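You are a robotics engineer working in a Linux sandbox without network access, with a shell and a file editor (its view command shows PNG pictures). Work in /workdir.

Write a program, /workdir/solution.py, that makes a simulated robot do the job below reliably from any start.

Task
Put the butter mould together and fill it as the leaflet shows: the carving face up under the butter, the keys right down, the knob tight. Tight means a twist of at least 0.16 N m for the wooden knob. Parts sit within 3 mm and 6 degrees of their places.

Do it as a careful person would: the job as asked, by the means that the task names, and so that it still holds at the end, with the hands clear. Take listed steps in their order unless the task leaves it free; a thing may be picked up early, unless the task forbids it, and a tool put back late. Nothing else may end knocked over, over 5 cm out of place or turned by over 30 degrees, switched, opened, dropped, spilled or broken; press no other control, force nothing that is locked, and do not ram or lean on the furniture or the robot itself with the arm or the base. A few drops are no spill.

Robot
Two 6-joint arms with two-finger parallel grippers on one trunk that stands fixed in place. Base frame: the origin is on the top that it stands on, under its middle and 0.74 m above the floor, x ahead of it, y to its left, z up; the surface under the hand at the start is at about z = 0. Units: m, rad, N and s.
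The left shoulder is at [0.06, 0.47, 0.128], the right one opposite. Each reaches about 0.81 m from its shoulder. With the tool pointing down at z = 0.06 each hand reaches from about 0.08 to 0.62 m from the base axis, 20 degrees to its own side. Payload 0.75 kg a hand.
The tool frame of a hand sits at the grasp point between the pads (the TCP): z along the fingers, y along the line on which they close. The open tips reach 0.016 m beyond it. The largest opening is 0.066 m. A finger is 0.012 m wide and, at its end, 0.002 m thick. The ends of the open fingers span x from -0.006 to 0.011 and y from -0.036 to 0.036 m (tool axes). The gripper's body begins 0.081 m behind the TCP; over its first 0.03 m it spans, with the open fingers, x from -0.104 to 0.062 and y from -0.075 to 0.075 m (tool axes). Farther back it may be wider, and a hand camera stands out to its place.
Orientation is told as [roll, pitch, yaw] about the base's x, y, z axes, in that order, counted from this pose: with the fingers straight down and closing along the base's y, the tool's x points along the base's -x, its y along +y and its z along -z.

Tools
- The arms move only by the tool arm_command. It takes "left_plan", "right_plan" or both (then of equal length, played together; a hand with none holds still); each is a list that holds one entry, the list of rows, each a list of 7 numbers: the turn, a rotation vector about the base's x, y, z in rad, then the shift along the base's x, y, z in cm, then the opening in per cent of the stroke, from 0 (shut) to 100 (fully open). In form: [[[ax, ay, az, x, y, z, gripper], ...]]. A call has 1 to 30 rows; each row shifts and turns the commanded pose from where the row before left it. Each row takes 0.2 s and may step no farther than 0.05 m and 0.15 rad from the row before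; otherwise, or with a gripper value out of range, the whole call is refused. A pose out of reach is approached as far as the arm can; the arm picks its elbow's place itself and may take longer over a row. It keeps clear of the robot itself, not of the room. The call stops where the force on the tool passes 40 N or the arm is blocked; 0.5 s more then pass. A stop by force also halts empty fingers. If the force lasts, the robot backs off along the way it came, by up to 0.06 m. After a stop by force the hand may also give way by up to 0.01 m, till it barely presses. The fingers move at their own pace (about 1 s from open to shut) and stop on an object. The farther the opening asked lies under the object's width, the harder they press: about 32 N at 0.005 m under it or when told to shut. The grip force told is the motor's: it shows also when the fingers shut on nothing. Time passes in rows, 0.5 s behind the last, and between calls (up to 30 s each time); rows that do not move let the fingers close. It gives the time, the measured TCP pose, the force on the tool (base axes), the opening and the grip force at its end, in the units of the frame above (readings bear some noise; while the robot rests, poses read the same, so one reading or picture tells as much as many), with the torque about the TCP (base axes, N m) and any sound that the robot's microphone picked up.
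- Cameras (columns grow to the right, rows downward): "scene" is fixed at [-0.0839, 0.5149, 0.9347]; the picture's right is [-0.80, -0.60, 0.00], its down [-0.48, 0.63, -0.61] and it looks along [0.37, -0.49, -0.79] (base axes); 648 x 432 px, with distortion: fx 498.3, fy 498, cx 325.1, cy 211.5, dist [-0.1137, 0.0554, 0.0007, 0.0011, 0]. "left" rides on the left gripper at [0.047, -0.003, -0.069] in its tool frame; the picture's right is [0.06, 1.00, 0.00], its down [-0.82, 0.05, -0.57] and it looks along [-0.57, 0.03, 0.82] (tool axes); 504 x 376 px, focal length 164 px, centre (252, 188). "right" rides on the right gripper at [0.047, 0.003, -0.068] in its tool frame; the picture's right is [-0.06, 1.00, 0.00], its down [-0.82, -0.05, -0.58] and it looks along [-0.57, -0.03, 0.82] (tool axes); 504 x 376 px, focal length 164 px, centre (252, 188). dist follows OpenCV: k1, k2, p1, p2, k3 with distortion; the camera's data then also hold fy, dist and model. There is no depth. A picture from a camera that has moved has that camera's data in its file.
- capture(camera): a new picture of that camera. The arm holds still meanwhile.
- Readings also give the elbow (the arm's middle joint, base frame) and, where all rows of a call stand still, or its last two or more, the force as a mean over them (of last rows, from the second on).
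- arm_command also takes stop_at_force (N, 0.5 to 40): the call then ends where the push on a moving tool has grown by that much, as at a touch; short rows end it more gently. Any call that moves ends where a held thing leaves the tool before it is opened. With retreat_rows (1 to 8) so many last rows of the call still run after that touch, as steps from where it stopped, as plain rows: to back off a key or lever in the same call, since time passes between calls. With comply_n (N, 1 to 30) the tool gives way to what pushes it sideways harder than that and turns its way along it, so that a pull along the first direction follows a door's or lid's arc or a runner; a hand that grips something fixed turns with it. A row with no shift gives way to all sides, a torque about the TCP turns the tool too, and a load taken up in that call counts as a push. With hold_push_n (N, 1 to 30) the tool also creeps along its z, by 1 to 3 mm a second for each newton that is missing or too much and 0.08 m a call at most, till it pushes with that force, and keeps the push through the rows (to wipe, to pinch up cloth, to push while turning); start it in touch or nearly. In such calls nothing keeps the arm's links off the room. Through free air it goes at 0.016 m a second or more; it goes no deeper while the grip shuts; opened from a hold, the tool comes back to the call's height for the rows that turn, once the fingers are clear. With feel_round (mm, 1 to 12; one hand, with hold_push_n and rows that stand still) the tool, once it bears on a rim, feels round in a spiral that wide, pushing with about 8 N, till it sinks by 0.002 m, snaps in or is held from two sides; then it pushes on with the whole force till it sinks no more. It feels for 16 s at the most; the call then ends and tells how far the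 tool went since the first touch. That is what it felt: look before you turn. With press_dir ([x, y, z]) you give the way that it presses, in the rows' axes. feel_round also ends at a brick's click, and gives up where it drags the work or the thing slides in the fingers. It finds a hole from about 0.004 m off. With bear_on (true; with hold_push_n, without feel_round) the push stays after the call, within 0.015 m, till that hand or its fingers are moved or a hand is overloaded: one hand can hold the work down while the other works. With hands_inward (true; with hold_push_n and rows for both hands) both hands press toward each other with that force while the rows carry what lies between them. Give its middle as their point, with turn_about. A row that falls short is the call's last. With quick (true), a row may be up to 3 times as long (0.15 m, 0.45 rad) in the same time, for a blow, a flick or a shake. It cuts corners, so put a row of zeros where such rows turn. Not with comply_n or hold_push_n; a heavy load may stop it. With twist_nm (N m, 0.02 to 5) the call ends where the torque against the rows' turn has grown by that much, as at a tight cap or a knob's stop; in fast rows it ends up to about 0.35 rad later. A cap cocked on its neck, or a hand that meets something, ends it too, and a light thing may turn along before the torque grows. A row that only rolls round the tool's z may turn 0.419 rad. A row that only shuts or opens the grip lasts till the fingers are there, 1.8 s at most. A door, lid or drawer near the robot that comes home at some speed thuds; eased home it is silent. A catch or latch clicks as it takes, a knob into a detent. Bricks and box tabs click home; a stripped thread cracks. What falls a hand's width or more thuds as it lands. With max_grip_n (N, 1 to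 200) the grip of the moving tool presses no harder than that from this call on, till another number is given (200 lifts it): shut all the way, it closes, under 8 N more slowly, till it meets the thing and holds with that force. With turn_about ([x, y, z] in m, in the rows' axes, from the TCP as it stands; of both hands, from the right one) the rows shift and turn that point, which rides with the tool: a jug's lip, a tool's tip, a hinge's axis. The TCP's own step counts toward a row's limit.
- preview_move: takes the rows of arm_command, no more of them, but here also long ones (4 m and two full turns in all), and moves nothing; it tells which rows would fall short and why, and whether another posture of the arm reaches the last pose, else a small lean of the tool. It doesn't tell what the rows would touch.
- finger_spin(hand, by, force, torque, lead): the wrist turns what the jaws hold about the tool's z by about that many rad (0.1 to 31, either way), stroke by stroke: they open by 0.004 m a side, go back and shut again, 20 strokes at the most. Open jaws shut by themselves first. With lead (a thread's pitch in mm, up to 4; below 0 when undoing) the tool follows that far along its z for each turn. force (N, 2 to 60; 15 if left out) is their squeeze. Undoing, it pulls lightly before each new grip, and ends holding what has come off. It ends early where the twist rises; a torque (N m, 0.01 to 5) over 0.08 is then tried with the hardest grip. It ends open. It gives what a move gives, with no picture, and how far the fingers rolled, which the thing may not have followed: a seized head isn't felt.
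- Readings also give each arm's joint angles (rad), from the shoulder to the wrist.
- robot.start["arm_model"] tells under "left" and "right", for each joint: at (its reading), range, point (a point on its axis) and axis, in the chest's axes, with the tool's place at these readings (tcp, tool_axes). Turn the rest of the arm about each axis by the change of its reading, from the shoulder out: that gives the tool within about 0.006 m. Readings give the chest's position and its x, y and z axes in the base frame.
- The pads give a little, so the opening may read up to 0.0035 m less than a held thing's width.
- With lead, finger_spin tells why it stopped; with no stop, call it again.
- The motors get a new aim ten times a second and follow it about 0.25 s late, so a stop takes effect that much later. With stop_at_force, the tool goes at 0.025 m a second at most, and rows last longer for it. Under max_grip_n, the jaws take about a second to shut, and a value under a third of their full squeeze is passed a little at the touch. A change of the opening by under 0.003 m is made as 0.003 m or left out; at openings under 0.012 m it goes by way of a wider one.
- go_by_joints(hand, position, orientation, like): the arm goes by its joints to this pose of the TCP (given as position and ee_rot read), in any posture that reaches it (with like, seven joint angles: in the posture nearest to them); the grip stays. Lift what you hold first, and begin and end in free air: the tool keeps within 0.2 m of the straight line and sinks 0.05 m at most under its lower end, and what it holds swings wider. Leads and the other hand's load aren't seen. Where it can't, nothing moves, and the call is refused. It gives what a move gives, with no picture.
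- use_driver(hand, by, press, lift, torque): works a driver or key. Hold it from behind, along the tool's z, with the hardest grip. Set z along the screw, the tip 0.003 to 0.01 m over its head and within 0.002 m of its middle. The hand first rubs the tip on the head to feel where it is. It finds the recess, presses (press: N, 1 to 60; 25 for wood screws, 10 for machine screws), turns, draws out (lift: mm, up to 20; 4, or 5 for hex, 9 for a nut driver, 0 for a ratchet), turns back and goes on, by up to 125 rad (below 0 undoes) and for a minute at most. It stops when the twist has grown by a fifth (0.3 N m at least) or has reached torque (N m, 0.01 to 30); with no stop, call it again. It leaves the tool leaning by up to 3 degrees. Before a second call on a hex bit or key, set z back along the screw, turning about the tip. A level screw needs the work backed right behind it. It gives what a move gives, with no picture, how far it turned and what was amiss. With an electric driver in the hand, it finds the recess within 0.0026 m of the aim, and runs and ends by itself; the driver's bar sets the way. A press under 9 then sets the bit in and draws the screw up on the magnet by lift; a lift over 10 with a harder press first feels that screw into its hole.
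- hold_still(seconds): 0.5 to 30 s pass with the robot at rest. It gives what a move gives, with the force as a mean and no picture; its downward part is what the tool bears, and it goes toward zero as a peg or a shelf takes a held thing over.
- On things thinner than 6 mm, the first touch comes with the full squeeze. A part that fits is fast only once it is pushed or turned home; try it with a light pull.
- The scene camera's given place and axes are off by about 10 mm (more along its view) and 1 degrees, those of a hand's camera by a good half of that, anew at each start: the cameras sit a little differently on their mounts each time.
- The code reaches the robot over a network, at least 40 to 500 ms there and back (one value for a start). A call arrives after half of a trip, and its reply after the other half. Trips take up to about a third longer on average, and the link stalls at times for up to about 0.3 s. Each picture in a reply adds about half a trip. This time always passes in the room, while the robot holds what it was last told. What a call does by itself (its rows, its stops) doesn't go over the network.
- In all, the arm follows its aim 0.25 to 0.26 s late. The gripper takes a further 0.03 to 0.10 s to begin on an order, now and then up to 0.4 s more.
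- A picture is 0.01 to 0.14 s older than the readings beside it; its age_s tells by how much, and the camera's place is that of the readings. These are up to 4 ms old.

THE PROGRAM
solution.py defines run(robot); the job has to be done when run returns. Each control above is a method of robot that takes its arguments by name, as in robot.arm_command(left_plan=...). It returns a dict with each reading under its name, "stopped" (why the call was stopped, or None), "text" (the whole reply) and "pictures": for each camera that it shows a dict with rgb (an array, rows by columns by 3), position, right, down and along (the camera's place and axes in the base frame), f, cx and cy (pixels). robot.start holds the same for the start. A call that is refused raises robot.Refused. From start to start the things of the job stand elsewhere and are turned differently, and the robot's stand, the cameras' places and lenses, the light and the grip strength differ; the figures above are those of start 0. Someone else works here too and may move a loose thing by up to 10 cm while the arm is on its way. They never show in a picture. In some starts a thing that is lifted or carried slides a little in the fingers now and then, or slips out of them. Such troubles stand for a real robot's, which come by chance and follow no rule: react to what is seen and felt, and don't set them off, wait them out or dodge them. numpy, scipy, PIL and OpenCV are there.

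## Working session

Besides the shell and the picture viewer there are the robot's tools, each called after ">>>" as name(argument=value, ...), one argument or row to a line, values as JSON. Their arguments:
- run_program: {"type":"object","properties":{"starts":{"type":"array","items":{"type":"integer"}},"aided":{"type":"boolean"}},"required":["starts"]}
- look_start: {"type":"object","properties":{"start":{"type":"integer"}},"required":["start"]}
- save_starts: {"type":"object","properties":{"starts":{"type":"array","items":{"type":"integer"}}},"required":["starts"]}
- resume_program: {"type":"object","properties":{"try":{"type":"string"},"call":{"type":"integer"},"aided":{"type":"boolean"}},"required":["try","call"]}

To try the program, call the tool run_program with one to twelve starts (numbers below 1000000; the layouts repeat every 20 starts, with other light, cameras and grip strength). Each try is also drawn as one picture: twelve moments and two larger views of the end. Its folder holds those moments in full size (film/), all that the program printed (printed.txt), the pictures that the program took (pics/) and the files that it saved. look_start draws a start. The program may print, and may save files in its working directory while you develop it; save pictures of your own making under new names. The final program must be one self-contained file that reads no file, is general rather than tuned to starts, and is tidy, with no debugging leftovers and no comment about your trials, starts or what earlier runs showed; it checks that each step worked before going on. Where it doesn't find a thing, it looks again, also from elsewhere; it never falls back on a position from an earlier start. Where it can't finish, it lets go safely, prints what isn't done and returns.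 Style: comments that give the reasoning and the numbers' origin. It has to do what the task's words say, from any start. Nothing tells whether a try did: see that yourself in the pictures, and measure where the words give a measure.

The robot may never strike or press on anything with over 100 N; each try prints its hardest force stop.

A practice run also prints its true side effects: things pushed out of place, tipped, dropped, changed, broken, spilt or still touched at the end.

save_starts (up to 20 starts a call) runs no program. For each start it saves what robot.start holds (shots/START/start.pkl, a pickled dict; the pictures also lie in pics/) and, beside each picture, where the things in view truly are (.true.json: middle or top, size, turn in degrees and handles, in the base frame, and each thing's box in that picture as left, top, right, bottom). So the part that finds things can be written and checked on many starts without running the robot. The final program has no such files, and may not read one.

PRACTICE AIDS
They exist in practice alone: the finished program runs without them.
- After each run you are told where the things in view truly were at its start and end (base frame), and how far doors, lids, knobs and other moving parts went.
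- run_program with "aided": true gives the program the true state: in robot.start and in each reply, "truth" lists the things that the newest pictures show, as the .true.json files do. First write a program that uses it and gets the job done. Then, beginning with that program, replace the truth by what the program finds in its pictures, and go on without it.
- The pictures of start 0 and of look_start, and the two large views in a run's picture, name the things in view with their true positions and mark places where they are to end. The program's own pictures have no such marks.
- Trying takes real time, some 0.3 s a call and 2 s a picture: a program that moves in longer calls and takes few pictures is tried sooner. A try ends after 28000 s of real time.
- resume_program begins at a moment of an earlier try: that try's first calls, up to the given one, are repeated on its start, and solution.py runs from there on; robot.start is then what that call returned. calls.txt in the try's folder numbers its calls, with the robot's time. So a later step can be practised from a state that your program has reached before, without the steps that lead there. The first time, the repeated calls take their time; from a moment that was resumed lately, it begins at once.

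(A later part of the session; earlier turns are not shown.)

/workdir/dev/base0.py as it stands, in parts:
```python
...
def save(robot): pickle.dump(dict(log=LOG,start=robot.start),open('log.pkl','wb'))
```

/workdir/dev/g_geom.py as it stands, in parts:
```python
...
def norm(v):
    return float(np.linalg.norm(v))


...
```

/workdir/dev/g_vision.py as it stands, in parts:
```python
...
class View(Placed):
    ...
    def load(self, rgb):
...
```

```bash
cd /workdir; export OMP_NUM_THREADS=1 OPENBLAS_NUM_THREADS=1; cat dev/build.py; python3 dev/build.py; wc solution.py; cp solution.py old/final_056.py; cat dev/g_hand.py
```

```text
import sys,os,json
parts=['g_geom','g_shape','g_models','g_vision','g_hand','g_bench','g_job']
s=''.join(open(f'/workdir/dev/{p}.py').read() for p in parts if os.path.exists(f'/workdir/dev/{p}.py'))
cfg={}
for a in sys.argv[1:]:
    if '=' in a:
        k,v=a.split('=');cfg[k]=int(v) if v.lstrip('-').isdigit() else v
    else: s+='\n\n'+open(f'/workdir/dev/{a}.py').read()
s=s.replace("CFG = json.load(open('/workdir/dev/cfg.json')) if os.path.exists('/workdir/dev/cfg.json') else {}",f'CFG = {cfg!r}')
open('/workdir/solution.py','w').write(s);compile(s,'solution.py','exec');print(s.count('\n'),'lines')
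2059 lines
  2059  13208 100892 solution.py


# ---------------------------------------------------------------- the arms

class Trouble(Exception):
    """A step has not worked."""


class Hand:
    """An arm with its gripper and camera. Its methods take true poses, not those that the robot tells.

    The told ones are off by several mm and degrees. Offsets of the six joints, of the arm's base and
    of the camera on its mount explain that to about 0.3 mm; they are learnt from every picture.
    """
    JOINT_DOUBT = np.diag(np.r_[np.array([2, 1, 1, 3, 2.5, 1.5]) * DEG, np.array([12, 12, 5]) * MM] ** 2)

    def __init__(self, robot, side):
        self.robot, self.side = robot, side
        self.sign = 1 if side == "left" else -1
        self.chain = Chain(robot.start, side)
        self.opening, self.parked = STROKE, False
        self.load, self.span = None, 0.0  # what it holds, and the width at which it took that
        self._read(robot.start)
        self.aim = self.q
        # The camera's told pose in the tool's frame, and what each picture gave for it.
        self.lens = inv(self.chain.forward(self.q)[0]) @ View(robot.start["pictures"][side]).told
        self.lenses = [self.lens]
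        self.forget()

    def forget(self):
        self.errors = np.zeros(15)  # joints, base, mount
        self.doubt = block_diag(self.JOINT_DOUBT, spread(8, 0.8))
        self.leftover = np.zeros(6)  # what the newest picture showed beyond the errors

    # ------------------------------------------------------------ where the hand is

    def _read(self, reply):
        told = pose(reply[self.side + "_position"],
                    Rotation.from_euler("xyz", reply[self.side + "_ee_rot"]).as_matrix() @ DOWN)
        # The joints' own readings are rounded more coarsely than the pose.
        self.q = self._joints(told, np.array(reply[self.side + "_joint angles"])[Chain.USED])
        self.width = reply[self.side + "_grip_width"]
        self.twist = -float(told[:3, 2] @ reply[self.side + "_wrist_torque"])  # against a clockwise turn

    def _joints(self, told, near):
        q = self.chain.inverse(told, near)
        return near if q is None else q

    def tool(self, q):
        return shifted(self.chain.forward(q + self.errors[:6])[0], self.errors[6:9])

    @property
    def T(self):
        return nudged(self.tool(self.q), self.leftover)

    @property
    def mount(self):
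        """The camera's true pose in the tool's frame."""
        return nudged(self.lens, self.errors[9:])

    @property
    def grasp(self):
        """The tool's pose in its load's frame."""
        return inv(self.load.local)

    def solve(self, T, near=None):
        """The joint readings at which the tool is at T, or None if the arm cannot work there."""
        target = shifted(nudged(T, -self.leftover), -self.errors[6:9])
        if near is None:
            out = target[:3, 3] - 0.2 * target[:3, 2] - self.chain.point[1]
            heading = np.arctan2(out[1], out[0])
            near = np.array([heading * self.chain.axis[0, 2], 0.2, 1.3, 0, 1.5, 0])
            twist = (inv(self.chain.forward(near)[0]) @ target)[:2, 0]
            near[5] = np.arctan2(twist[1], twist[0]) * np.sign(self.chain.axis[5] @ self.chain.tool[:3, 2])
        q = self.chain.inverse(target, near + self.errors[:6])
        if q is None:
            return None
        q = wrap(q - self.errors[:6])
        inside = np.all((q > self.chain.range[:, 0] + 0.03) & (q < self.chain.range[:, 1] - 0.03))
        # With the elbow or the wrist almost straight, small steps need large turns of the joints.
        return q if inside and q[2] > 0.1 and q[4] > 0.1 else None

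    def reach(self, T, near=None):
        q = self.solve(T, near)
        if q is None:
            raise Trouble(f"the {self.side} arm cannot reach {T[:3, 3].round(2)}")
        return q

    # ------------------------------------------------------------ moving

    def _call(self, control, **arguments):
        try:
            return getattr(self.robot, control)(**arguments)
        except self.robot.Refused as refusal:
            raise Trouble(f"the robot refused a call: {refusal}") from refusal

    def _send(self, rows, **options):
        rows = [[*map(float, row), float(100 * self.opening / STROKE)] for row in rows]
        for i in range(0, len(rows), 30):
            reply = self._call("arm_command", **{self.side + "_plan": [rows[i:i + 30]]}, **options)
            self._read(reply)
            if reply["stopped"]:
                self.aim = self.q
                raise Trouble(f"the {self.side} arm was {reply['stopped']}")
        if self.load and self.width < self.span - 4 * MM:
            raise Trouble(f"the {self.load.name} has slipped out")

    def _lead(self, q, way):
        """How far the joints' aims must be ahead for them to get to q, moving that way (-1 to 1).

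        Weight makes them sag and friction holds them back, the shoulder the more the farther the arm
        reaches out. The numbers (mrad) come from driving each joint to and fro in eight postures.
        """
        reach = -self.chain.forward(q)[1][2, 1]
        sag = np.array([2, -48 * reach, -4.5, 0.5, -3, 2])
        play = np.array([2, 5 + 27 * reach, 6.5, 3, 5, 2])
        return (sag + play * way) * 1e-3

    def _steer(self, aims, rest):
        """Gives the joints one aim after another. The rows of rest let the soft arm catch up."""
        rows = []
        for aim in aims:
            step = gap(self.chain.forward(aim)[0], self.chain.forward(self.aim)[0])
            parts = int(max(norm(step[:3]) / 0.048, norm(step[3:]) / 0.145)) + 1
            rows += [np.r_[step[3:], 100 * step[:3]] / parts] * parts
            self.aim = aim
        self.parked = False
        self._send(rows + [np.zeros(6)] * rest)

    def _follow(self, path, rest=3):
        aims, behind = [], self.q
        for q in path:
            way = np.clip((q - behind) / 0.004, -1, 1)
            behind = q - 0.004 * way
            aims.append(q + self._lead(q, way))
        self._steer(aims, rest)

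    def relax(self):
        """Takes the push off, slowly, so that the arm does not spring on when it lets go."""
        self._steer(np.linspace(self.aim, self.q + self._lead(self.q, 0), 6)[1:], 0)

    def sync(self):
        """Gives the arm an aim outright, in free air: rows only add to its aim, which it never tells."""
        aim = self.q + self._lead(self.q, 0)
        T = self.chain.forward(aim)[0]
        turn = Rotation.from_matrix(T[:3, :3] @ DOWN).as_euler("xyz")
        self._read(self._call("go_by_joints", hand=self.side, position=T[:3, 3].tolist(),
                              orientation=turn.tolist(), like=np.insert(aim, 2, 0).tolist()))
        self.aim = aim

    def _raised(self, q, height):
        """q with the shoulder lifted till gripper and load are that high; this never leaves the reach."""
        low = [*self.fingers(np.eye(4), self.opening, FINGERTIPS), Body(PALM, np.eye(4))]
        low += [Body(self.load.shape, self.load.local)] if self.load else []
        q, points = q.copy(), np.vstack([body.corners for body in low])
        for _ in range(3):
            q[1] += max(height - apply(self.tool(q), points)[:, 2].min(), 0) / self.chain.forward(q)[1][2, 1]
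        return q

    def travel(self, T, height, sink=True):
        """Rises to height, swings over joint by joint and sinks to T; the way up from both must be clear."""
        goal = self.reach(T)
        stops = [self.q, self._raised(self.q, height), self._raised(goal, height), goal][:3 + sink]
        path = []
        for leg, (a, b) in enumerate(zip(stops, stops[1:])):
            count = int(max(norm(gap(self.tool(a), self.tool(b))[:3]) / 0.025, np.abs(b - a).max() / 0.11)) + 2
            for share in (1 - np.cos(np.pi * np.arange(1, count + 1) / count)) / 2:
                if norm(b - a) > 1e-3:
                    q = a + share * (b - a)
                    path.append(self._raised(q, height) if leg == 1 else q)
        self._follow(path)

    def move(self, *poses, pace=0.008):
        """Goes straight from pose to pose, by about pace in each row; it ends within 1 to 2 mm."""
        path, here = [self.q], self.T
        for T in poses:
            step = gap(T, here)
            count = int(max(norm(step[:3]) / pace, norm(step[3:]) * 0.1 / pace)) + 1
            for i in range(count):
                path.append(self.reach(nudged(here, step * (i + 1) / count), path[-1]))
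            here = T
        self._follow(path[1:], rest=2)

    def shift(self, step, pace=0.008):
        """Moves straight by step, or by as much of it as the arm reaches."""
        for share in (1, 0.75, 0.5, 0.25):
            if self.solve(shifted(self.T, share * step), self.q) is not None:
                return self.move(shifted(self.T, share * step), pace=pace)

    def roll(self, angle):
        """Turns the tool about its z. The other joints keep their aims, so their friction holds them still."""
        turn = np.eye(6)[5] * angle * np.sign(self.chain.axis[5] @ self.chain.tool[:3, 2])
        self._steer(np.linspace(self.aim, self.aim + turn, int(abs(angle) / 0.14) + 2)[1:], 2)

    def back_off(self, distance=0.035):
        self.shift(-distance * self.T[:3, 2])

    def grip(self, opening, **options):
        self.opening = min(opening, STROKE)
        self._send([np.zeros(6)] * 2, **options)

    def take(self, body, force):
        self.grip(0, max_grip_n=force)
        body.ride(self)
        body.local[1, 3] = 0  # the fingers have centred it
        self.load, self.span = body, self.width

    def hand_off(self, carrier=None):
        """Counts the load as resting on the carrier, or else on the table, and returns it."""
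        body, self.load = self.load, None
        body.ride(carrier)
        return body

    # ------------------------------------------------------------ seeing

    @staticmethod
    def fingers(T, width, shapes=FINGERS):
        return [Body(shape, T @ pose(Y * s * width / 2)) for s, shape in zip((-1, 1), shapes)]

    def capture(self):
        view = View(self._call("capture", camera=self.side)["pictures"][self.side])
        self.lenses.append(inv(self.chain.forward(self.q)[0]) @ view.told)
        self.lens = nudged(self.lens, np.median([gap(T, self.lens) for T in self.lenses], axis=0))
        # The arm creeps on after a move, so the picture's own pose is the newer reading.
        view.q = self.q = self._joints(view.told @ inv(self.lens), self.q)
        view.T, view.width = self.T @ self.mount, self.width
        self.mask(view)
        return view

    def mask(self, view, load=None):
        """Marks where the fingers and this load of theirs hide the room."""
        tool = view.T @ inv(self.mount)
        held = [Body(load.shape, tool @ load.local)] if load else []
        view.blind = view.covered(self.fingers(tool, view.width) + held)
        view.blind[318:] = True  # the fingers' carriage

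    def find_mount(self, views):
        """Finds how the camera sits, from where it sees the open fingers."""
        # The room changes from picture to picture, so the brightest of each pixel leaves only them dark.
        grey = np.sort([v.rgb.mean(2) for v in views], axis=0)[-2]
        view = copy.copy(views[0])
        view.T, tips = self.lens, self.fingers(np.eye(4), view.width, FINGERTIPS)
        view.load(np.dstack([grey.clip(0, 110)] * 3))
        guesses = [self._sight(view, grey < level) for level in (60, 75, 90)]
        score, doubt = best_fit(view, self.doubt[9:, 9:], [view], tips, 8, guesses=guesses)
        if score < 0.4:  # half of the model's edges lie within the dark fingers, so a right fit has 0.5
            raise Trouble(f"the {self.side} camera does not make out the fingers")
        self.errors[9:], self.doubt[9:, 9:] = gap(view.T, self.lens), doubt + spread(0.4, 0.15)

    @staticmethod
    def _sight(view, dark):
        """Moves the view to where the rays through the upper inner corners of both dark fingers meet."""
        across, goals = [], []
        for side in (-1, 1):
            half = dark & (side * (np.arange(view.size[0]) - view.centre[0]) > 0)
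            labels = cv2.connectedComponents(half.astype(np.uint8))[1]
            v, u = np.nonzero(labels == np.bincount(labels[half], minlength=1).argmax())
            ray = unit(view.rays(np.c_[u, v][[np.argmin(v + 0.7 * side * u)]])[0])
            across.append(np.eye(3) - np.outer(ray, ray))
            goals.append(across[-1] @ (TIP + 5 * MM * X + side * view.width / 2 * Y))
        return pose(np.linalg.lstsq(np.vstack(across), np.concatenate(goals), rcond=None)[0], view.T[:3, :3])

    def expect(self, view):
        """Puts the view where the errors say it is. Returns how it depends on them, and its covariance."""
        tool, J = self.chain.forward(view.q + self.errors[:6])
        view.T = shifted(tool, self.errors[6:9]) @ self.mount
        J[:3] += np.cross(J[3:].T, tool[:3, :3] @ self.mount[:3, 3]).T
        H = np.c_[J, np.eye(6, 3), np.kron(np.eye(2), tool[:3, :3])]
        return H, H @ self.doubt @ H.T + spread(0.5, 0.15)

    def learn(self, view, doubt):
        """Corrects the errors by the view's fitted pose, which has this covariance (a Kalman step)."""
        seen, mount = view.T, self.mount
        H, expected = self.expect(view)
        gain = self.doubt @ H.T @ np.linalg.inv(expected)
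        self.errors = self.errors + gain @ gap(seen, view.T)
        self.doubt = self.doubt - gain @ (expected - doubt) @ gain.T
        # The errors drift with posture and load, so old pictures must slowly lose their say.
        self.doubt[:9, :9] += self.JOINT_DOUBT * 0.015 ** 2
        if self.load:  # it stays where the camera has seen it
            self.load.local = self.mount @ inv(mount) @ self.load.local
        view.T = seen
        self.trust(view)

    def trust(self, view):
        """Takes the view's fitted pose as the truth for the moves that follow."""
        self.leftover = gap(view.T @ inv(self.mount), self.tool(view.q))
```

>>> run_program(
  starts=[155,156,157,158,159,160,161,162,163,164],
)

```text
start 155: the program ran to its end; ended at 1538 s after 707 calls; force stops 0; side effects: none; picture: runs/056_start155/film.png
truly, at the start (base frame, m): mould plinth middle [0.335, 0.065, 0.011], turned -90.0 degrees; end board middle [0.302, 0.3, 0.045], turned -90.0 degrees; side board middle [0.262, 0.43, 0.041], turned -90.0 degrees; end board middle [0.302, 0.23, 0.045], turned -90.0 degrees; side board middle [0.347, 0.43, 0.041], turned -90.0 degrees; walnut key middle [0.251, -0.105, 0.046], turned -90.0 degrees; walnut key middle [0.25, -0.165, 0.046], turned -90.0 degrees; walnut key middle [0.25, -0.225, 0.046], turned -90.0 degrees; walnut key middle [0.25, -0.285, 0.046], turned -90.0 degrees; carved block middle [0.499, 0.428, 0.016], turned -57.0 degrees; butter block middle [0.393, -0.087, 0.029], turned 180.0 degrees; presser plate middle [0.328, -0.394, 0.032], turned -164.0 degrees; wooden knob middle [0.442, -0.22, 0.027], turned -108.0 degrees; mould board middle [0.362, 0.36, 0.011], turned -90.0 degrees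; butter board middle [0.362, -0.23, 0.016], turned -90.0 degrees; butter mould leaflet middle [0.638, 0.076, 0.133], turned -90.0 degrees
truly, at the end (base frame, m): mould plinth middle [0.326, 0.066, 0.011], turned -92.0 degrees; end board middle [0.324, 0.007, 0.049], turned -92.0 degrees; side board middle [0.361, 0.065, 0.053], turned -92.0 degrees; end board middle [0.328, 0.125, 0.049], turned -92.0 degrees; side board middle [0.291, 0.068, 0.053], turned -92.0 degrees; walnut key middle [0.278, 0.127, 0.066], turned 88.0 degrees; walnut key middle [0.374, 0.006, 0.066], turned -92.0 degrees; walnut key middle [0.379, 0.123, 0.066], turned -92.0 degrees; walnut key middle [0.273, 0.009, 0.066], turned 88.0 degrees; presser plate middle [0.326, 0.067, 0.094], turned -94.0 degrees; wooden knob middle [0.326, 0.067, 0.121], turned 87.0 degrees; mould board middle [0.362, 0.36, 0.011], turned -90.0 degrees; butter board middle [0.362, -0.23, 0.016], turned -90.0 degrees
The mould is together and filled, and the knob is tight.

start 156: the program ran to its end; ended at 1498 s after 799 calls; force stops 0; side effects: none; picture: runs/056_start156/film.png
truly, at the start (base frame, m): mould plinth middle [0.335, 0.065, 0.011], turned -90.0 degrees; end board middle [0.302, 0.3, 0.045], turned -90.0 degrees; side board middle [0.262, 0.43, 0.041], turned -90.0 degrees; end board middle [0.302, 0.23, 0.045], turned -90.0 degrees; side board middle [0.347, 0.43, 0.041], turned -90.0 degrees; walnut key middle [0.251, -0.105, 0.046], turned -90.0 degrees; walnut key middle [0.25, -0.165, 0.046], turned -90.0 degrees; walnut key middle [0.25, -0.225, 0.046], turned -90.0 degrees; walnut key middle [0.25, -0.285, 0.046], turned -90.0 degrees; carved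 block middle [0.486, 0.485, 0.016], turned -4.0 degrees; butter block middle [0.355, -0.134, 0.029], turned 77.0 degrees; presser plate middle [0.404, -0.332, 0.032], turned 173.0 degrees; wooden knob middle [0.472, -0.21, 0.027], turned -90.0 degrees; butter board middle [0.362, -0.23, 0.016], turned -90.0 degrees; butter mould leaflet middle [0.635, 0.065, 0.133], turned -90.0 degrees; mould board middle [0.362, 0.36, 0.011], turned -90.0 degrees
truly, at the end (base frame, m): mould plinth middle [0.334, 0.064, 0.011], turned -90.0 degrees; end board middle [0.334, 0.005, 0.049], turned -90.0 degrees; side board middle [0.369, 0.064, 0.053], turned 90.0 degrees; end board middle [0.334, 0.123, 0.049], turned -90.0 degrees; side board middle [0.299, 0.064, 0.053], turned -90.0 degrees; walnut key middle [0.283, 0.123, 0.066], turned 90.0 degrees; walnut key middle [0.384, 0.005, 0.066], turned -90.0 degrees; walnut key middle [0.384, 0.123, 0.066], turned -90.0 degrees; walnut key middle [0.283, 0.005, 0.066], turned 90.0 degrees; presser plate middle [0.333, 0.063, 0.094], turned -91.0 degrees; wooden knob middle [0.333, 0.063, 0.121], turned -134.0 degrees; mould board middle [0.362, 0.36, 0.011], turned -90.0 degrees; butter board middle [0.362, -0.23, 0.016], turned -90.0 degrees
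Trouble: the left arm was stopped in row 7 (left hand): the held thing left the tool; the commanded pose is now the measured one.
Trouble: the presser is not where it was.
Trouble: the right arm was stopped in row 9 (right hand): the held thing left the tool; the commanded pose is now the measured one.
Trouble: an end of the presser has caught on the rim.
Trouble: the left arm was stopped in row 12 (left hand): the held thing left the tool; the commanded pose is now the measured one.
The mould is together and filled, and the knob is tight.

start 157: the program ran to its end; ended at 1541 s after 723 calls; force stops 0; side effects: none; picture: runs/056_start157/film.png
truly, at the start (base frame, m): mould plinth middle [0.335, 0.015, 0.011], turned -90.0 degrees; end board middle [0.305, 0.304, 0.045], turned -3.0 degrees; side board middle [0.262, 0.38, 0.041], turned -90.0 degrees; end board middle [0.178, 0.141, 0.035], turned 161.0 degrees; side board middle [0.347, 0.38, 0.041], turned -90.0 degrees; walnut key middle [0.251, -0.155, 0.046], turned -90.0 degrees; walnut key middle [0.25, -0.215, 0.046], turned -90.0 degrees; walnut key middle [0.25, -0.275, 0.046], turned -90.0 degrees; walnut key middle [0.25, -0.335, 0.046], turned -90.0 degrees; carved block middle [0.419, 0.388, 0.016], turned -10.0 degrees; butter block middle [0.411, -0.189, 0.029], turned 180.0 degrees; presser plate middle [0.358, -0.409, 0.032], turned -10.0 degrees; wooden knob middle [0.472, -0.26, 0.027], turned -90.0 degrees; mould board middle [0.362, 0.31, 0.011], turned -90.0 degrees; butter board middle [0.362, -0.28, 0.016], turned -90.0 degrees; butter mould leaflet middle [0.635, 0.015, 0.133], turned -90.0 degrees
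truly, at the end (base frame, m): mould plinth middle [0.335, 0.014, 0.011], turned -90.0 degrees; end board middle [0.336, 0.073, 0.049], turned -91.0 degrees; side board middle [0.37, 0.013, 0.053], turned -91.0 degrees; end board middle [0.335, -0.045, 0.049], turned 90.0 degrees; side board middle [0.301, 0.014, 0.053], turned -91.0 degrees; walnut key middle [0.386, 0.072, 0.066], turned -91.0 degrees; walnut key middle [0.285, 0.073, 0.066], turned 89.0 degrees; walnut key middle [0.385, -0.045, 0.066], turned -91.0 degrees; walnut key middle [0.285, -0.045, 0.066], turned 89.0 degrees; presser plate middle [0.335, 0.014, 0.094], turned 88.0 degrees; wooden knob middle [0.335, 0.014, 0.121], turned 103.0 degrees; mould board middle [0.362, 0.31, 0.011], turned -90.0 degrees; butter board middle [0.362, -0.28, 0.016], turned -90.0 degrees
Trouble: the knob is not where it was.
The mould is together and filled, and the knob is tight.

start 158: the program ran to its end; ended at 1481 s after 722 calls; force stops 0; side effects: none; picture: runs/056_start158/film.png
truly, at the start (base frame, m): mould plinth middle [0.335, 0.015, 0.011], turned -90.0 degrees; end board middle [0.302, 0.25, 0.045], turned -90.0 degrees; side board middle [0.262, 0.38, 0.041], turned -90.0 degrees; end board middle [0.302, 0.18, 0.045], turned -90.0 degrees; side board middle [0.347, 0.38, 0.041], turned -90.0 degrees; walnut key middle [0.251, -0.155, 0.046], turned -90.0 degrees; walnut key middle [0.25, -0.215, 0.046], turned -90.0 degrees; walnut key middle [0.25, -0.275, 0.046], turned -90.0 degrees; walnut key middle [0.25, -0.335, 0.046], turned -90.0 degrees; carved block middle [0.49, 0.342, 0.016], turned 102.0 degrees; butter block middle [0.425, -0.164, 0.029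], turned -2.0 degrees; presser plate middle [0.401, -0.341, 0.032], turned -94.0 degrees; wooden knob middle [0.472, -0.26, 0.027], turned -90.0 degrees; mould board middle [0.362, 0.31, 0.011], turned -90.0 degrees; butter board middle [0.362, -0.28, 0.016], turned -90.0 degrees; butter mould leaflet middle [0.635, 0.015, 0.133], turned -90.0 degrees
truly, at the end (base frame, m): mould plinth middle [0.332, 0.019, 0.011], turned -89.0 degrees; end board middle [0.332, -0.041, 0.049], turned -90.0 degrees; side board middle [0.367, 0.018, 0.053], turned -90.0 degrees; end board middle [0.332, 0.077, 0.049], turned -90.0 degrees; side board middle [0.298, 0.018, 0.053], turned -90.0 degrees; walnut key middle [0.382, 0.078, 0.066], turned -90.0 degrees; walnut key middle [0.282, 0.077, 0.066], turned 90.0 degrees; walnut key middle [0.383, -0.04, 0.066], turned -90.0 degrees; walnut key middle [0.282, -0.041, 0.066], turned 90.0 degrees; presser plate middle [0.332, 0.018, 0.094], turned -91.0 degrees; wooden knob middle [0.332, 0.018, 0.121], turned 97.0 degrees; mould board middle [0.362, 0.31, 0.011], turned -90.0 degrees; butter board middle [0.362, -0.28, 0.016], turned -90.0 degrees
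The mould is together and filled, and the knob is tight.

start 159: the program ran to its end; ended at 1487 s after 777 calls; force stops 0; side effects: none; picture: runs/056_start159/film.png
truly, at the start (base frame, m): mould plinth middle [0.335, -0.085, 0.011], turned -90.0 degrees; end board middle [0.302, 0.15, 0.045], turned -90.0 degrees; side board middle [0.262, 0.28, 0.041], turned -90.0 degrees; end board middle [0.297, 0.376, 0.045], turned -175.0 degrees; side board middle [0.347, 0.28, 0.041], turned -90.0 degrees; walnut key middle [0.25, -0.255, 0.046], turned -90.0 degrees; walnut key middle [0.25, -0.315, 0.046], turned -90.0 degrees; walnut key middle [0.25, -0.375, 0.046], turned -90.0 degrees; walnut key middle [0.25, -0.435, 0.046], turned -90.0 degrees; carved block middle [0.505, 0.196, 0.016], turned 136.0 degrees; butter block middle [0.365, -0.295, 0.029], turned -90.0 degrees; presser plate middle [0.508, -0.456, 0.032], turned -131.0 degrees; wooden knob middle [0.472, -0.36, 0.027], turned -90.0 degrees; butter board middle [0.362, -0.38, 0.016], turned -90.0 degrees; butter mould leaflet middle [0.635, -0.085, 0.133], turned -90.0 degrees; mould board middle [0.362, 0.21, 0.011], turned -90.0 degrees
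truly, at the end (base frame, m): mould plinth middle [0.335, -0.083, 0.011], turned -90.0 degrees; end board middle [0.334, -0.142, 0.049], turned -90.0 degrees; side board middle [0.37, -0.083, 0.053], turned -90.0 degrees; end board middle [0.335, -0.024, 0.049], turned 89.0 degrees; side board middle [0.299, -0.082, 0.053], turned -90.0 degrees; walnut key middle [0.386, -0.024, 0.066], turned -91.0 degrees; walnut key middle [0.284, -0.023, 0.066], turned 89.0 degrees; walnut key middle [0.385, -0.142, 0.066], turned -91.0 degrees; walnut key middle [0.284, -0.141, 0.066], turned 90.0 degrees; carved block middle [0.335, -0.083, 0.028], turned 90.0 degrees; butter block middle [0.334, -0.083, 0.053], turned -90.0 degrees; presser plate middle [0.335, -0.082, 0.094], turned -92.0 degrees; wooden knob middle [0.335, -0.082, 0.121], turned -137.0 degrees; butter board middle [0.362, -0.38, 0.016], turned -90.0 degrees; mould board middle [0.362, 0.21, 0.011], turned -90.0 degrees
Trouble: the side board does not go in.
The mould is together and filled, and the knob is tight.

start 160: the program ran to its end; ended at 1170 s after 656 calls; force stops 0; side effects: none; picture: runs/056_start160/film.png
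truly, at the start (base frame, m): mould plinth middle [0.335, -0.085, 0.011], turned -90.0 degrees; end board middle [0.302, 0.15, 0.045], turned -90.0 degrees; side board middle [0.262, 0.28, 0.041], turned -90.0 degrees; end board middle [0.157, 0.078, 0.035], turned -80.0 degrees; side board middle [0.347, 0.28, 0.041], turned -90.0 degrees; walnut key middle [0.25, -0.255, 0.046], turned -90.0 degrees; walnut key middle [0.25, -0.315, 0.046], turned -90.0 degrees; walnut key middle [0.25, -0.375, 0.046], turned -90.0 degrees; walnut key middle [0.25, -0.435, 0.046], turned -90.0 degrees; carved block middle [0.497, 0.34, 0.016], turned -54.0 degrees; butter block middle [0.365, -0.295, 0.029], turned -90.0 degrees; presser plate middle [0.462, -0.497, 0.032], turned -163.0 degrees; wooden knob middle [0.472, -0.36, 0.027], turned -90.0 degrees; butter board middle [0.362, -0.38, 0.016], turned -90.0 degrees; mould board middle [0.362, 0.21, 0.011], turned -90.0 degrees; butter mould leaflet middle [0.638, -0.063, 0.133], turned -90.0 degrees
truly, at the end (base frame, m): mould plinth middle [0.336, -0.086, 0.011], turned -90.0 degrees; end board middle [0.335, -0.145, 0.049], turned -90.0 degrees; side board middle [0.37, -0.086, 0.053], turned -90.0 degrees; end board middle [0.336, -0.027, 0.049], turned -91.0 degrees; side board middle [0.301, -0.085, 0.053], turned -91.0 degrees; walnut key middle [0.386, -0.028, 0.066], turned -91.0 degrees; walnut key middle [0.286, -0.027, 0.066], turned 89.0 degrees; walnut key middle [0.386, -0.145, 0.066], turned -91.0 degrees; walnut key middle [0.285, -0.145, 0.066], turned 89.0 degrees; carved block middle [0.336, -0.086, 0.028], turned 89.0 degrees; butter block middle [0.336, -0.085, 0.053], turned -93.0 degrees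; presser plate middle [0.335, -0.086, 0.094], turned 89.0 degrees; wooden knob middle [0.335, -0.086, 0.121], turned -151.0 degrees; butter board middle [0.361, -0.38, 0.016], turned -90.0 degrees; mould board middle [0.362, 0.21, 0.011], turned -90.0 degrees
The mould is together and filled, and the knob is tight.

start 161: the program ran to its end; ended at 1359 s after 751 calls; force stops 0; side effects: none; picture: runs/056_start161/film.png
truly, at the start (base frame, m): mould plinth middle [0.335, 0.015, 0.011], turned -90.0 degrees; end board middle [0.302, 0.25, 0.045], turned -90.0 degrees; side board middle [0.262, 0.38, 0.041], turned -90.0 degrees; end board middle [0.302, 0.18, 0.045], turned -90.0 degrees; side board middle [0.347, 0.38, 0.041], turned -90.0 degrees; walnut key middle [0.25, -0.155, 0.046], turned -90.0 degrees; walnut key middle [0.25, -0.215, 0.046], turned -90.0 degrees; walnut key middle [0.25, -0.275, 0.046], turned -90.0 degrees; walnut key middle [0.25, -0.335, 0.046], turned -90.0 degrees; carved block middle [0.453, 0.277, 0.016], turned 24.0 degrees; butter block middle [0.365, -0.195, 0.029], turned -90.0 degrees; presser plate middle [0.334, -0.331, 0.032], turned -70.0 degrees; wooden knob middle [0.472, -0.26, 0.027], turned -90.0 degrees; mould board middle [0.362, 0.31, 0.011], turned -90.0 degrees; butter mould leaflet middle [0.636, 0.022, 0.133], turned -90.0 degrees; butter board middle [0.362, -0.28, 0.016], turned -90.0 degrees
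truly, at the end (base frame, m): mould plinth middle [0.335, 0.014, 0.011], turned -90.0 degrees; end board middle [0.335, -0.045, 0.049], turned -90.0 degrees; side board middle [0.369, 0.013, 0.053], turned -90.0 degrees; end board middle [0.335, 0.073, 0.049], turned -90.0 degrees; side board middle [0.3, 0.014, 0.053], turned -90.0 degrees; walnut key middle [0.385, 0.073, 0.066], turned -90.0 degrees; walnut key middle [0.284, 0.073, 0.066], turned 90.0 degrees; walnut key middle [0.385, -0.046, 0.066], turned -90.0 degrees; walnut key middle [0.284, -0.045, 0.066], turned 89.0 degrees; presser plate middle [0.335, 0.013, 0.094], turned -92.0 degrees; wooden knob middle [0.335, 0.013, 0.121], turned 110.0 degrees; mould board middle [0.362, 0.31, 0.011], turned -90.0 degrees; butter board middle [0.361, -0.28, 0.016], turned -90.0 degrees
Trouble: the end board is not to be seen in the mould.
The mould is together and filled, and the knob is tight.

start 162: the program ran to its end; ended at 1462 s after 745 calls; force stops 0; side effects: none; picture: runs/056_start162/film.png
truly, at the start (base frame, m): mould plinth middle [0.335, 0.015, 0.011], turned -90.0 degrees; end board middle [0.305, 0.32, 0.045], turned 179.0 degrees; side board middle [0.262, 0.38, 0.041], turned -90.0 degrees; end board middle [0.302, 0.18, 0.045], turned -90.0 degrees; side board middle [0.347, 0.38, 0.041], turned -90.0 degrees; walnut key middle [0.251, -0.155, 0.046], turned -90.0 degrees; walnut key middle [0.25, -0.215, 0.046], turned -90.0 degrees; walnut key middle [0.25, -0.275, 0.046], turned -90.0 degrees; walnut key middle [0.25, -0.335, 0.046], turned -90.0 degrees; carved block middle [0.481, 0.382, 0.016], turned -48.0 degrees; butter block middle [0.365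, -0.195, 0.029], turned -90.0 degrees; presser plate middle [0.459, -0.379, 0.032], turned -164.0 degrees; wooden knob middle [0.44, -0.26, 0.027], turned 25.0 degrees; butter board middle [0.362, -0.28, 0.016], turned -90.0 degrees; mould board middle [0.362, 0.31, 0.011], turned -90.0 degrees; butter mould leaflet middle [0.635, 0.015, 0.133], turned -90.0 degrees
truly, at the end (base frame, m): mould plinth middle [0.336, 0.014, 0.011], turned -90.0 degrees; end board middle [0.336, -0.045, 0.049], turned -90.0 degrees; side board middle [0.371, 0.014, 0.053], turned -90.0 degrees; end board middle [0.336, 0.073, 0.049], turned -90.0 degrees; side board middle [0.302, 0.015, 0.053], turned -90.0 degrees; walnut key middle [0.387, 0.073, 0.066], turned -90.0 degrees; walnut key middle [0.286, 0.073, 0.066], turned 90.0 degrees; walnut key middle [0.386, -0.045, 0.066], turned -90.0 degrees; walnut key middle [0.286, -0.044, 0.066], turned 90.0 degrees; butter block middle [0.335, 0.014, 0.053], turned -91.0 degrees; presser plate middle [0.337, 0.014, 0.094], turned -92.0 degrees; wooden knob middle [0.337, 0.014, 0.121], turned 37.0 degrees; mould board middle [0.362, 0.31, 0.011], turned -90.0 degrees; butter board middle [0.362, -0.28, 0.016], turned -90.0 degrees
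The mould is together and filled, and the knob is tight.

start 163: the program ran to its end; ended at 1295 s after 673 calls; force stops 0; side effects: none; picture: runs/056_start163/film.png
truly, at the start (base frame, m): mould plinth middle [0.335, 0.015, 0.011], turned -90.0 degrees; end board middle [0.302, 0.25, 0.045], turned -90.0 degrees; side board middle [0.262, 0.38, 0.041], turned -90.0 degrees; end board middle [0.218, 0.166, 0.045], turned -91.0 degrees; side board middle [0.347, 0.38, 0.041], turned -90.0 degrees; walnut key middle [0.251, -0.155, 0.046], turned -90.0 degrees; walnut key middle [0.25, -0.215, 0.046], turned -90.0 degrees; walnut key middle [0.25, -0.275, 0.046], turned -90.0 degrees; walnut key middle [0.25, -0.335, 0.046], turned -90.0 degrees; carved block middle [0.488, 0.328, 0.016], turned 37.0 degrees; butter block middle [0.463, -0.162, 0.029], turned 114.0 degrees; presser plate middle [0.389, -0.431, 0.032], turned -168.0 degrees; wooden knob middle [0.472, -0.26, 0.027], turned -90.0 degrees; butter board middle [0.362, -0.28, 0.016], turned -90.0 degrees; mould board middle [0.362, 0.31, 0.011], turned -90.0 degrees; butter mould leaflet middle [0.635, 0.015, 0.133], turned -90.0 degrees
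truly, at the end (base frame, m): mould plinth middle [0.334, 0.016, 0.011], turned -90.0 degrees; end board middle [0.333, -0.043, 0.049], turned -91.0 degrees; side board middle [0.369, 0.016, 0.053], turned -91.0 degrees; end board middle [0.334, 0.075, 0.049], turned -91.0 degrees; side board middle [0.299, 0.017, 0.053], turned -91.0 degrees; walnut key middle [0.385, 0.075, 0.066], turned -91.0 degrees; walnut key middle [0.284, 0.076, 0.066], turned 89.0 degrees; walnut key middle [0.384, -0.043, 0.066], turned -91.0 degrees; walnut key middle [0.283, -0.042, 0.066], turned 89.0 degrees; butter block middle [0.334, 0.014, 0.053], turned 89.0 degrees; presser plate middle [0.334, 0.017, 0.094], turned -92.0 degrees; wooden knob middle [0.334, 0.017, 0.121], turned 99.0 degrees; mould board middle [0.362, 0.31, 0.011], turned -90.0 degrees; butter board middle [0.362, -0.28, 0.016], turned -90.0 degrees
The mould is together and filled, and the knob is tight.

start 164: the program ran to its end; ended at 1302 s after 697 calls; force stops 0; side effects: none; picture: runs/056_start164/film.png
truly, at the start (base frame, m): mould plinth middle [0.335, 0.015, 0.011], turned -90.0 degrees; end board middle [0.302, 0.25, 0.045], turned -90.0 degrees; side board middle [0.262, 0.38, 0.041], turned -90.0 degrees; end board middle [0.302, 0.345, 0.045], turned -3.0 degrees; side board middle [0.347, 0.38, 0.041], turned -90.0 degrees; walnut key middle [0.251, -0.155, 0.046], turned -90.0 degrees; walnut key middle [0.25, -0.215, 0.046], turned -90.0 degrees; walnut key middle [0.25, -0.275, 0.046], turned -90.0 degrees; walnut key middle [0.25, -0.335, 0.046], turned -90.0 degrees; carved block middle [0.479, 0.311, 0.016], turned -25.0 degrees; butter block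 middle [0.422, -0.161, 0.029], turned 15.0 degrees; presser plate middle [0.502, -0.324, 0.032], turned -180.0 degrees; wooden knob middle [0.472, -0.26, 0.027], turned -90.0 degrees; butter board middle [0.362, -0.28, 0.016], turned -90.0 degrees; mould board middle [0.362, 0.31, 0.011], turned -90.0 degrees; butter mould leaflet middle [0.635, 0.015, 0.133], turned -90.0 degrees
truly, at the end (base frame, m): mould plinth middle [0.332, 0.019, 0.011], turned -89.0 degrees; end board middle [0.333, -0.04, 0.049], turned -89.0 degrees; side board middle [0.367, 0.019, 0.053], turned -89.0 degrees; end board middle [0.331, 0.078, 0.049], turned 90.0 degrees; side board middle [0.298, 0.019, 0.053], turned -89.0 degrees; walnut key middle [0.382, 0.078, 0.066], turned -89.0 degrees; walnut key middle [0.281, 0.078, 0.066], turned 90.0 degrees; walnut key middle [0.384, -0.039, 0.066], turned -89.0 degrees; walnut key middle [0.283, -0.041, 0.066], turned 90.0 degrees; presser plate middle [0.333, 0.019, 0.094], turned -91.0 degrees; wooden knob middle [0.333, 0.019, 0.121], turned 96.0 degrees; mould board middle [0.362, 0.31, 0.011], turned -90.0 degrees; butter board middle [0.362, -0.28, 0.016], turned -90.0 degrees
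The mould is together and filled, and the knob is tight.
```

```bash
cd /workdir; cmp solution.py old/final_056.py && echo same; ls runs/056_start156 runs/056_start156/film; tail -5 runs/056_start156/calls.txt | cut -c1-250; cat runs/056_start156/printed.txt | cut -c1-200
```

```text
same
runs/056_start156:
calls.txt
film
film.png
pics
printed.txt
solution.py

runs/056_start156/film:
00_0s.png
01_45s.png
02_83s.png
03_176s.png
04_249s.png
05_364s.png
06_504s.png
07_700s.png
08_918s.png
09_1139s.png
10_1331s.png
11_1498s.png
795 1489.5 s arm_command
796 1489.6 s capture
797 1492.1 s arm_command
798 1492.2 s capture
799 1497.8 s arm_command
Trouble: the left arm was stopped in row 7 (left hand): the held thing left the tool; the commanded pose is now the measured one.
Trouble: the presser is not where it was.
Trouble: the right arm was stopped in row 9 (right hand): the held thing left the tool; the commanded pose is now the measured one.
Trouble: an end of the presser has caught on the rim.
Trouble: the left arm was stopped in row 12 (left hand): the held thing left the tool; the commanded pose is now the measured one.
The mould is together and filled, and the knob is tight.
```

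View /workdir/runs/056_start156/film.png

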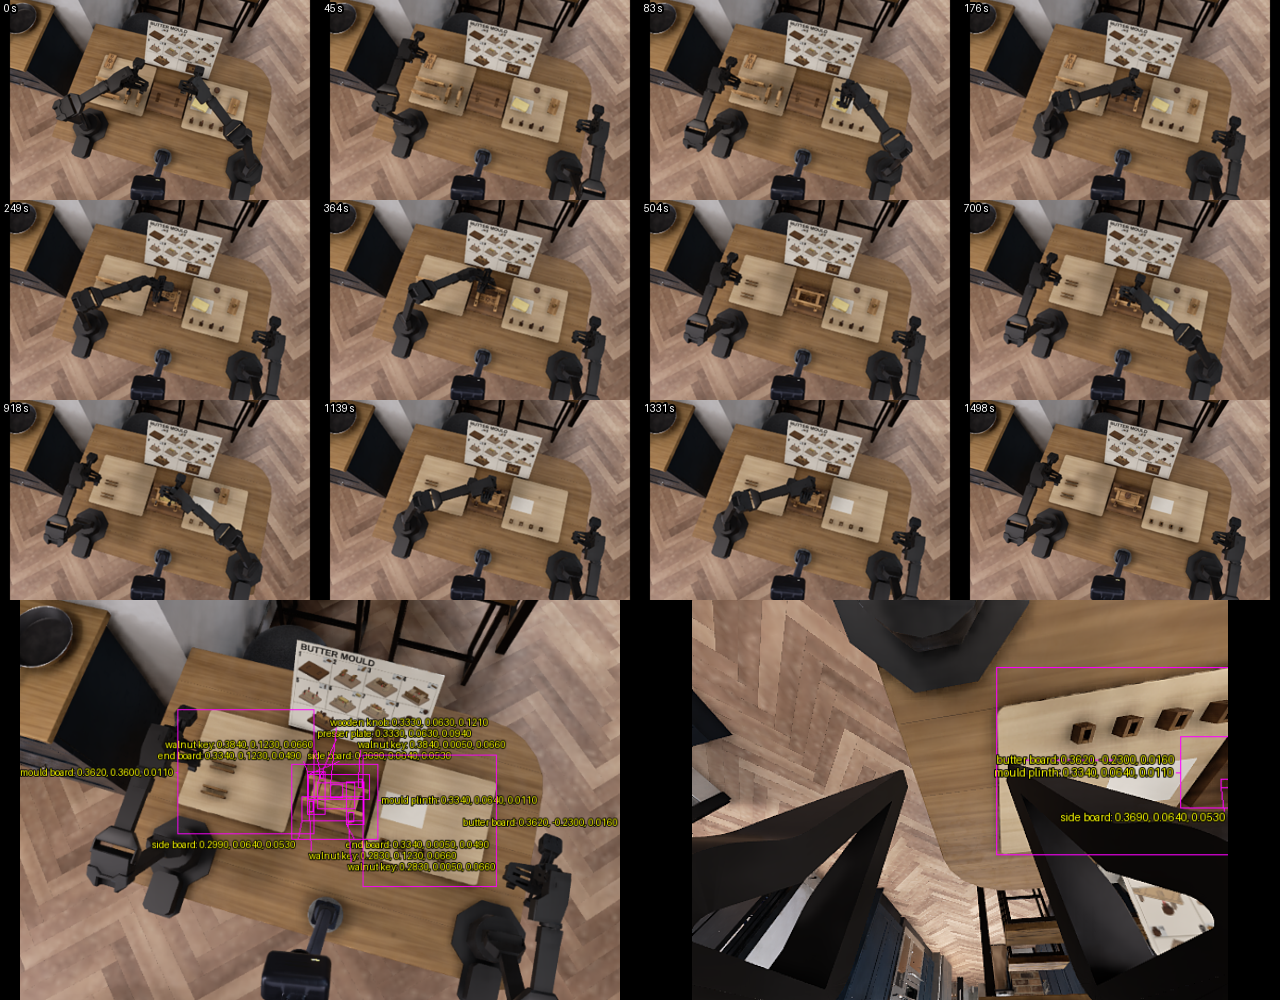

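```bash
cd /workdir; export OMP_NUM_THREADS=1 OPENBLAS_NUM_THREADS=1; cat > dev/e56.py <<'E'
import numpy as np
E={155:"pl .326 .066 -92;e .324 .007 -92;s .361 .065 -92;e .328 .125 -92;s .291 .068 -92;k .278 .127 88;k .374 .006 -92;k .379 .123 -92;k .273 .009 88;p .326 .067 -94",
156:"pl .334 .064 -90;e .334 .005 -90;s .369 .064 90;e .334 .123 -90;s .299 .064 -90;k .283 .123 90;k .384 .005 -90;k .384 .123 -90;k .283 .005 90;p .333 .063 -91",
157:"pl .335 .014 -90;e .336 .073 -91;s .37 .013 -91;e .335 -.045 90;s .301 .014 -91;k .386 .072 -91;k .285 .073 89;k .385 -.045 -91;k .285 -.045 89;p .335 .014 88",
158:"pl .332 .019 -89;e .332 -.041 -90;s .367 .018 -90;e .332 .077 -90;s .298 .018 -90;k .382 .078 -90;k .282 .077 90;k .383 -.04 -90;k .282 -.041 90;p .332 .018 -91",
159:"pl .335 -.083 -90;e .334 -.142 -90;s .37 -.083 -90;e .335 -.024 89;s .299 -.082 -90;k .386 -.024 -91;k .284 -.023 89;k .385 -.142 -91;k .284 -.141 90;b .335 -.083 90;u .334 -.083 -90;p .335 -.082 -92",
160:"pl .336 -.086 -90;e .335 -.145 -90;s .37 -.086 -90;e .336 -.027 -91;s .301 -.085 -91;k .386 -.028 -91;k .286 -.027 89;k .386 -.145 -91;k .285 -.145 89;b .336 -.086 89;u .336 -.085 -93;p .335 -.086 89",
161:"pl .335 .014 -90;e .335 -.045 -90;s .369 .013 -90;e .335 .073 -90;s .3 .014 -90;k .385 .073 -90;k .284 .073 90;k .385 -.046 -90;k .284 -.045 89;p .335 .013 -92",
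162:"pl .336 .014 -90;e .336 -.045 -90;s .371 .014 -90;e .336 .073 -90;s .302 .015 -90;k .387 .073 -90;k .286 .073 90;k .386 -.045 -90;k .286 -.044 90;u .335 .014 -91;p .337 .014 -92",
163:"pl .334 .016 -90;e .333 -.043 -91;s .369 .016 -91;e .334 .075 -91;s .299 .017 -91;k .385 .075 -91;k .284 .076 89;k .384 -.043 -91;k .283 -.042 89;u .334 .014 89;p .334 .017 -92",
164:"pl .332 .019 -89;e .333 -.04 -89;s .367 .019 -89;e .331 .078 90;s .298 .019 -89;k .382 .078 -89;k .281 .078 90;k .384 -.039 -89;k .283 -.041 90;p .333 .019 -91"}
seat=dict(e=(0,59),s=(34,0),k=(49.5,59),b=(0,0),u=(0,0),p=(0,0))
for s,l in E.items():
    I=[(a.split()[0],*map(float,a.split()[1:])) for a in l.split(';')];_,x,y,w=I[0];a=np.radians(w+90);R=np.array([[np.cos(a),np.sin(a)],[-np.sin(a),np.cos(a)]])
    d={}
    for n,u,v,t in I[1:]: d.setdefault(n,[]).append((np.linalg.norm(abs(R@[u-x,v-y])*1000-seat[n]),abs((t-w+90)%180-90)))
    print(s,{n:tuple(np.max(v,0).round(1).tolist()) for n,v in d.items()})
E
python3 dev/e56.py; ls runs/056_start155/pics | head -4; ls runs/056_start155/pics | wc -l; cat dev/pp.py; cat runs/056_start155/pics/$(ls runs/056_start155/pics | grep json | tail -1) | head -c 600
```

```text
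155 {'e': (0.1, 0.0), 's': (1.3, 0.0), 'k': (1.5, 0.0), 'p': (1.0, 2.0)}
156 {'e': (0.0, 0.0), 's': (1.0, 0.0), 'k': (1.5, 0.0), 'p': (1.4, 1.0)}
157 {'e': (1.0, 1.0), 's': (1.4, 1.0), 'k': (1.8, 1.0), 'p': (0.0, 2.0)}
158 {'e': (1.4, 1.0), 's': (1.9, 1.0), 'k': (1.8, 1.0), 'p': (1.0, 2.0)}
159 {'e': (1.0, 1.0), 's': (2.2, 0.0), 'k': (1.8, 1.0), 'b': (0.0, 0.0), 'u': (1.0, 0.0), 'p': (1.0, 2.0)}
160 {'e': (1.0, 1.0), 's': (1.4, 1.0), 'k': (1.5, 1.0), 'b': (0.0, 1.0), 'u': (1.0, 3.0), 'p': (1.0, 1.0)}
161 {'e': (0.0, 0.0), 's': (1.0, 0.0), 'k': (1.5, 1.0), 'p': (1.0, 2.0)}
162 {'e': (0.0, 0.0), 's': (1.0, 0.0), 'k': (1.5, 0.0), 'u': (1.0, 1.0), 'p': (1.0, 2.0)}
163 {'e': (1.0, 1.0), 's': (1.4, 1.0), 'k': (1.8, 1.0), 'u': (2.0, 1.0), 'p': (1.0, 2.0)}
164 {'e': (0.0, 1.0), 's': (1.2, 0.0), 'k': (1.8, 1.0), 'p': (1.0, 2.0)}
000_left.json
000_left.png
000_right.json
000_right.png
354
import sys,glob
from PIL import Image,ImageDraw
run=sys.argv[1];a,b=map(int,sys.argv[2].split(':'));cols=int(sys.argv[3]) if len(sys.argv)>3 else 4
sc=float(sys.argv[4]) if len(sys.argv)>4 else 0.9
fs=[f for f in sorted(glob.glob(f'/workdir/runs/{run}/pics/*.png'),key=lambda f:int(f.split('/')[-1].split('_')[0])) if a<=int(f.split('/')[-1].split('_')[0])<=b]
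W,H=int(504*sc),int(330*sc)
im=Image.new('RGB',(W*cols,H*((len(fs)+cols-1)//cols)))
for i,f in enumerate(fs):
    p=Image.open(f).convert('RGB').crop((0,0,504,330)).resize((W,H),Image.BICUBIC).point(lambda v:255*(v/255)**0.8);ImageDraw.Draw(p).text((4,4),f.split('/')[-1],fill=(255,255,0))
    im.paste(p,((i%cols)*W,(i//cols)*H))
im.save('/workdir/pics/a.png');print(len(fs))
{"position": [0.2751, 0.0696, 0.2431], "right": [0.0101, 1.0, 0.0013], "down": [0.801, -0.0089, 0.5987], "along": [0.5987, -0.0049, -0.8011], "f": 163.5, "cx": 252.0, "cy": 188.0, "age_s": 0.126}
```

```bash
cd /workdir; export OMP_NUM_THREADS=1 OPENBLAS_NUM_THREADS=1; cat > dev/vb.py <<'E'
import sys,glob,json,numpy as np
from PIL import Image,ImageDraw
# per try: the last look from above at the bare block, at the butter, and at the finished mould
rows=[]
for d in sorted(glob.glob(f'/workdir/runs/{sys.argv[1]}_*')):
    fs=sorted([f for f in glob.glob(d+'/pics/*.png') if 'scene' not in f],key=lambda f:int(f.split('/')[-1].split('_')[0]))
    J=[json.load(open(f[:-3]+'json')) for f in fs];end=np.array(J[-1]['position'])
    top=[f for f,j in zip(fs,J) if np.linalg.norm(np.array(j['position'])-end)<0.035 and j['right'][1]>0.97]
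    def yellow(f):
        a=np.asarray(Image.open(f).convert('RGB')).astype(float)[195:235,225:280];return np.median(a[...,1]/(a[...,0]+1))*np.median(a[...,1])
    y=np.array([yellow(f) for f in top]);k=np.flatnonzero(y>0.85*y.max())
    rows.append((d[-3:],[top[max(k[0]-1,0)],top[k[-1]],top[-1]]))
W,H=250,170;im=Image.new('RGB',(W*6,H*5))
for i,(s,fs) in enumerate(rows):
    for j,f in enumerate(fs):
        p=Image.open(f).convert('RGB').crop((152,140,352,276)).resize((W,H),Image.BICUBIC).point(lambda v:255*(v/255)**0.75);ImageDraw.Draw(p).text((4,4),s+' '+f.split('/')[-1],fill=(0,255,255))
        im.paste(p,((i%2*3+j)*W,i//2*H))
im.save('/workdir/pics/a.png')
E
python3 dev/vb.py 056
```

```text
(no output)
```

View /workdir/pics/a.png

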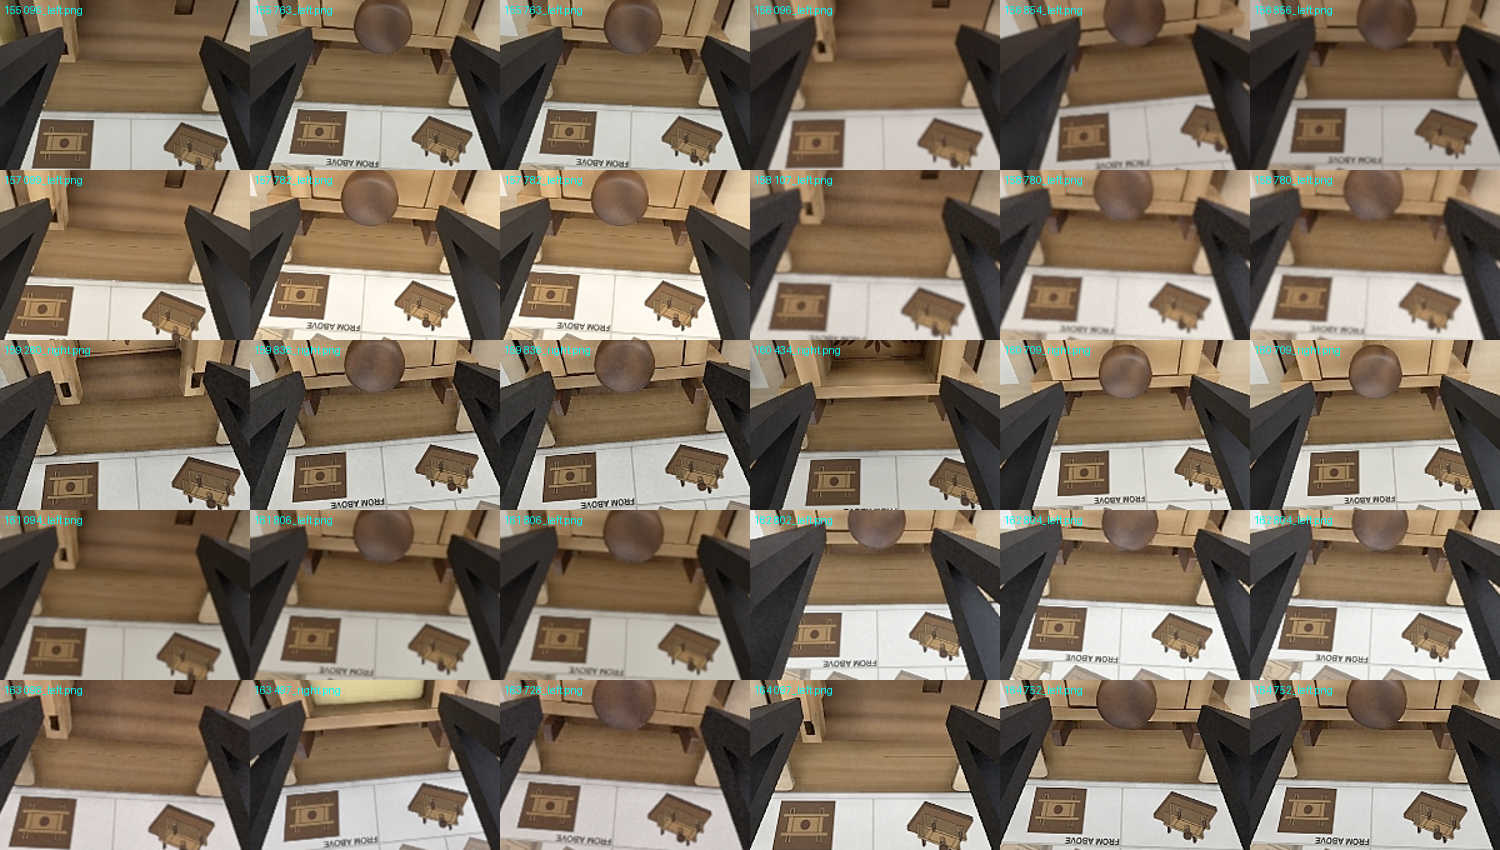

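```bash
cd /workdir; export OMP_NUM_THREADS=1 OPENBLAS_NUM_THREADS=1; sed -i 's/\[195:235,225:280\]/[108:135,225:280]/; s/crop((152,140,352,276))/crop((162,62,342,184))/; s/<0.035 and/<0.05 and/' dev/vb.py; python3 dev/vb.py 056
```

```text
(no output)
```

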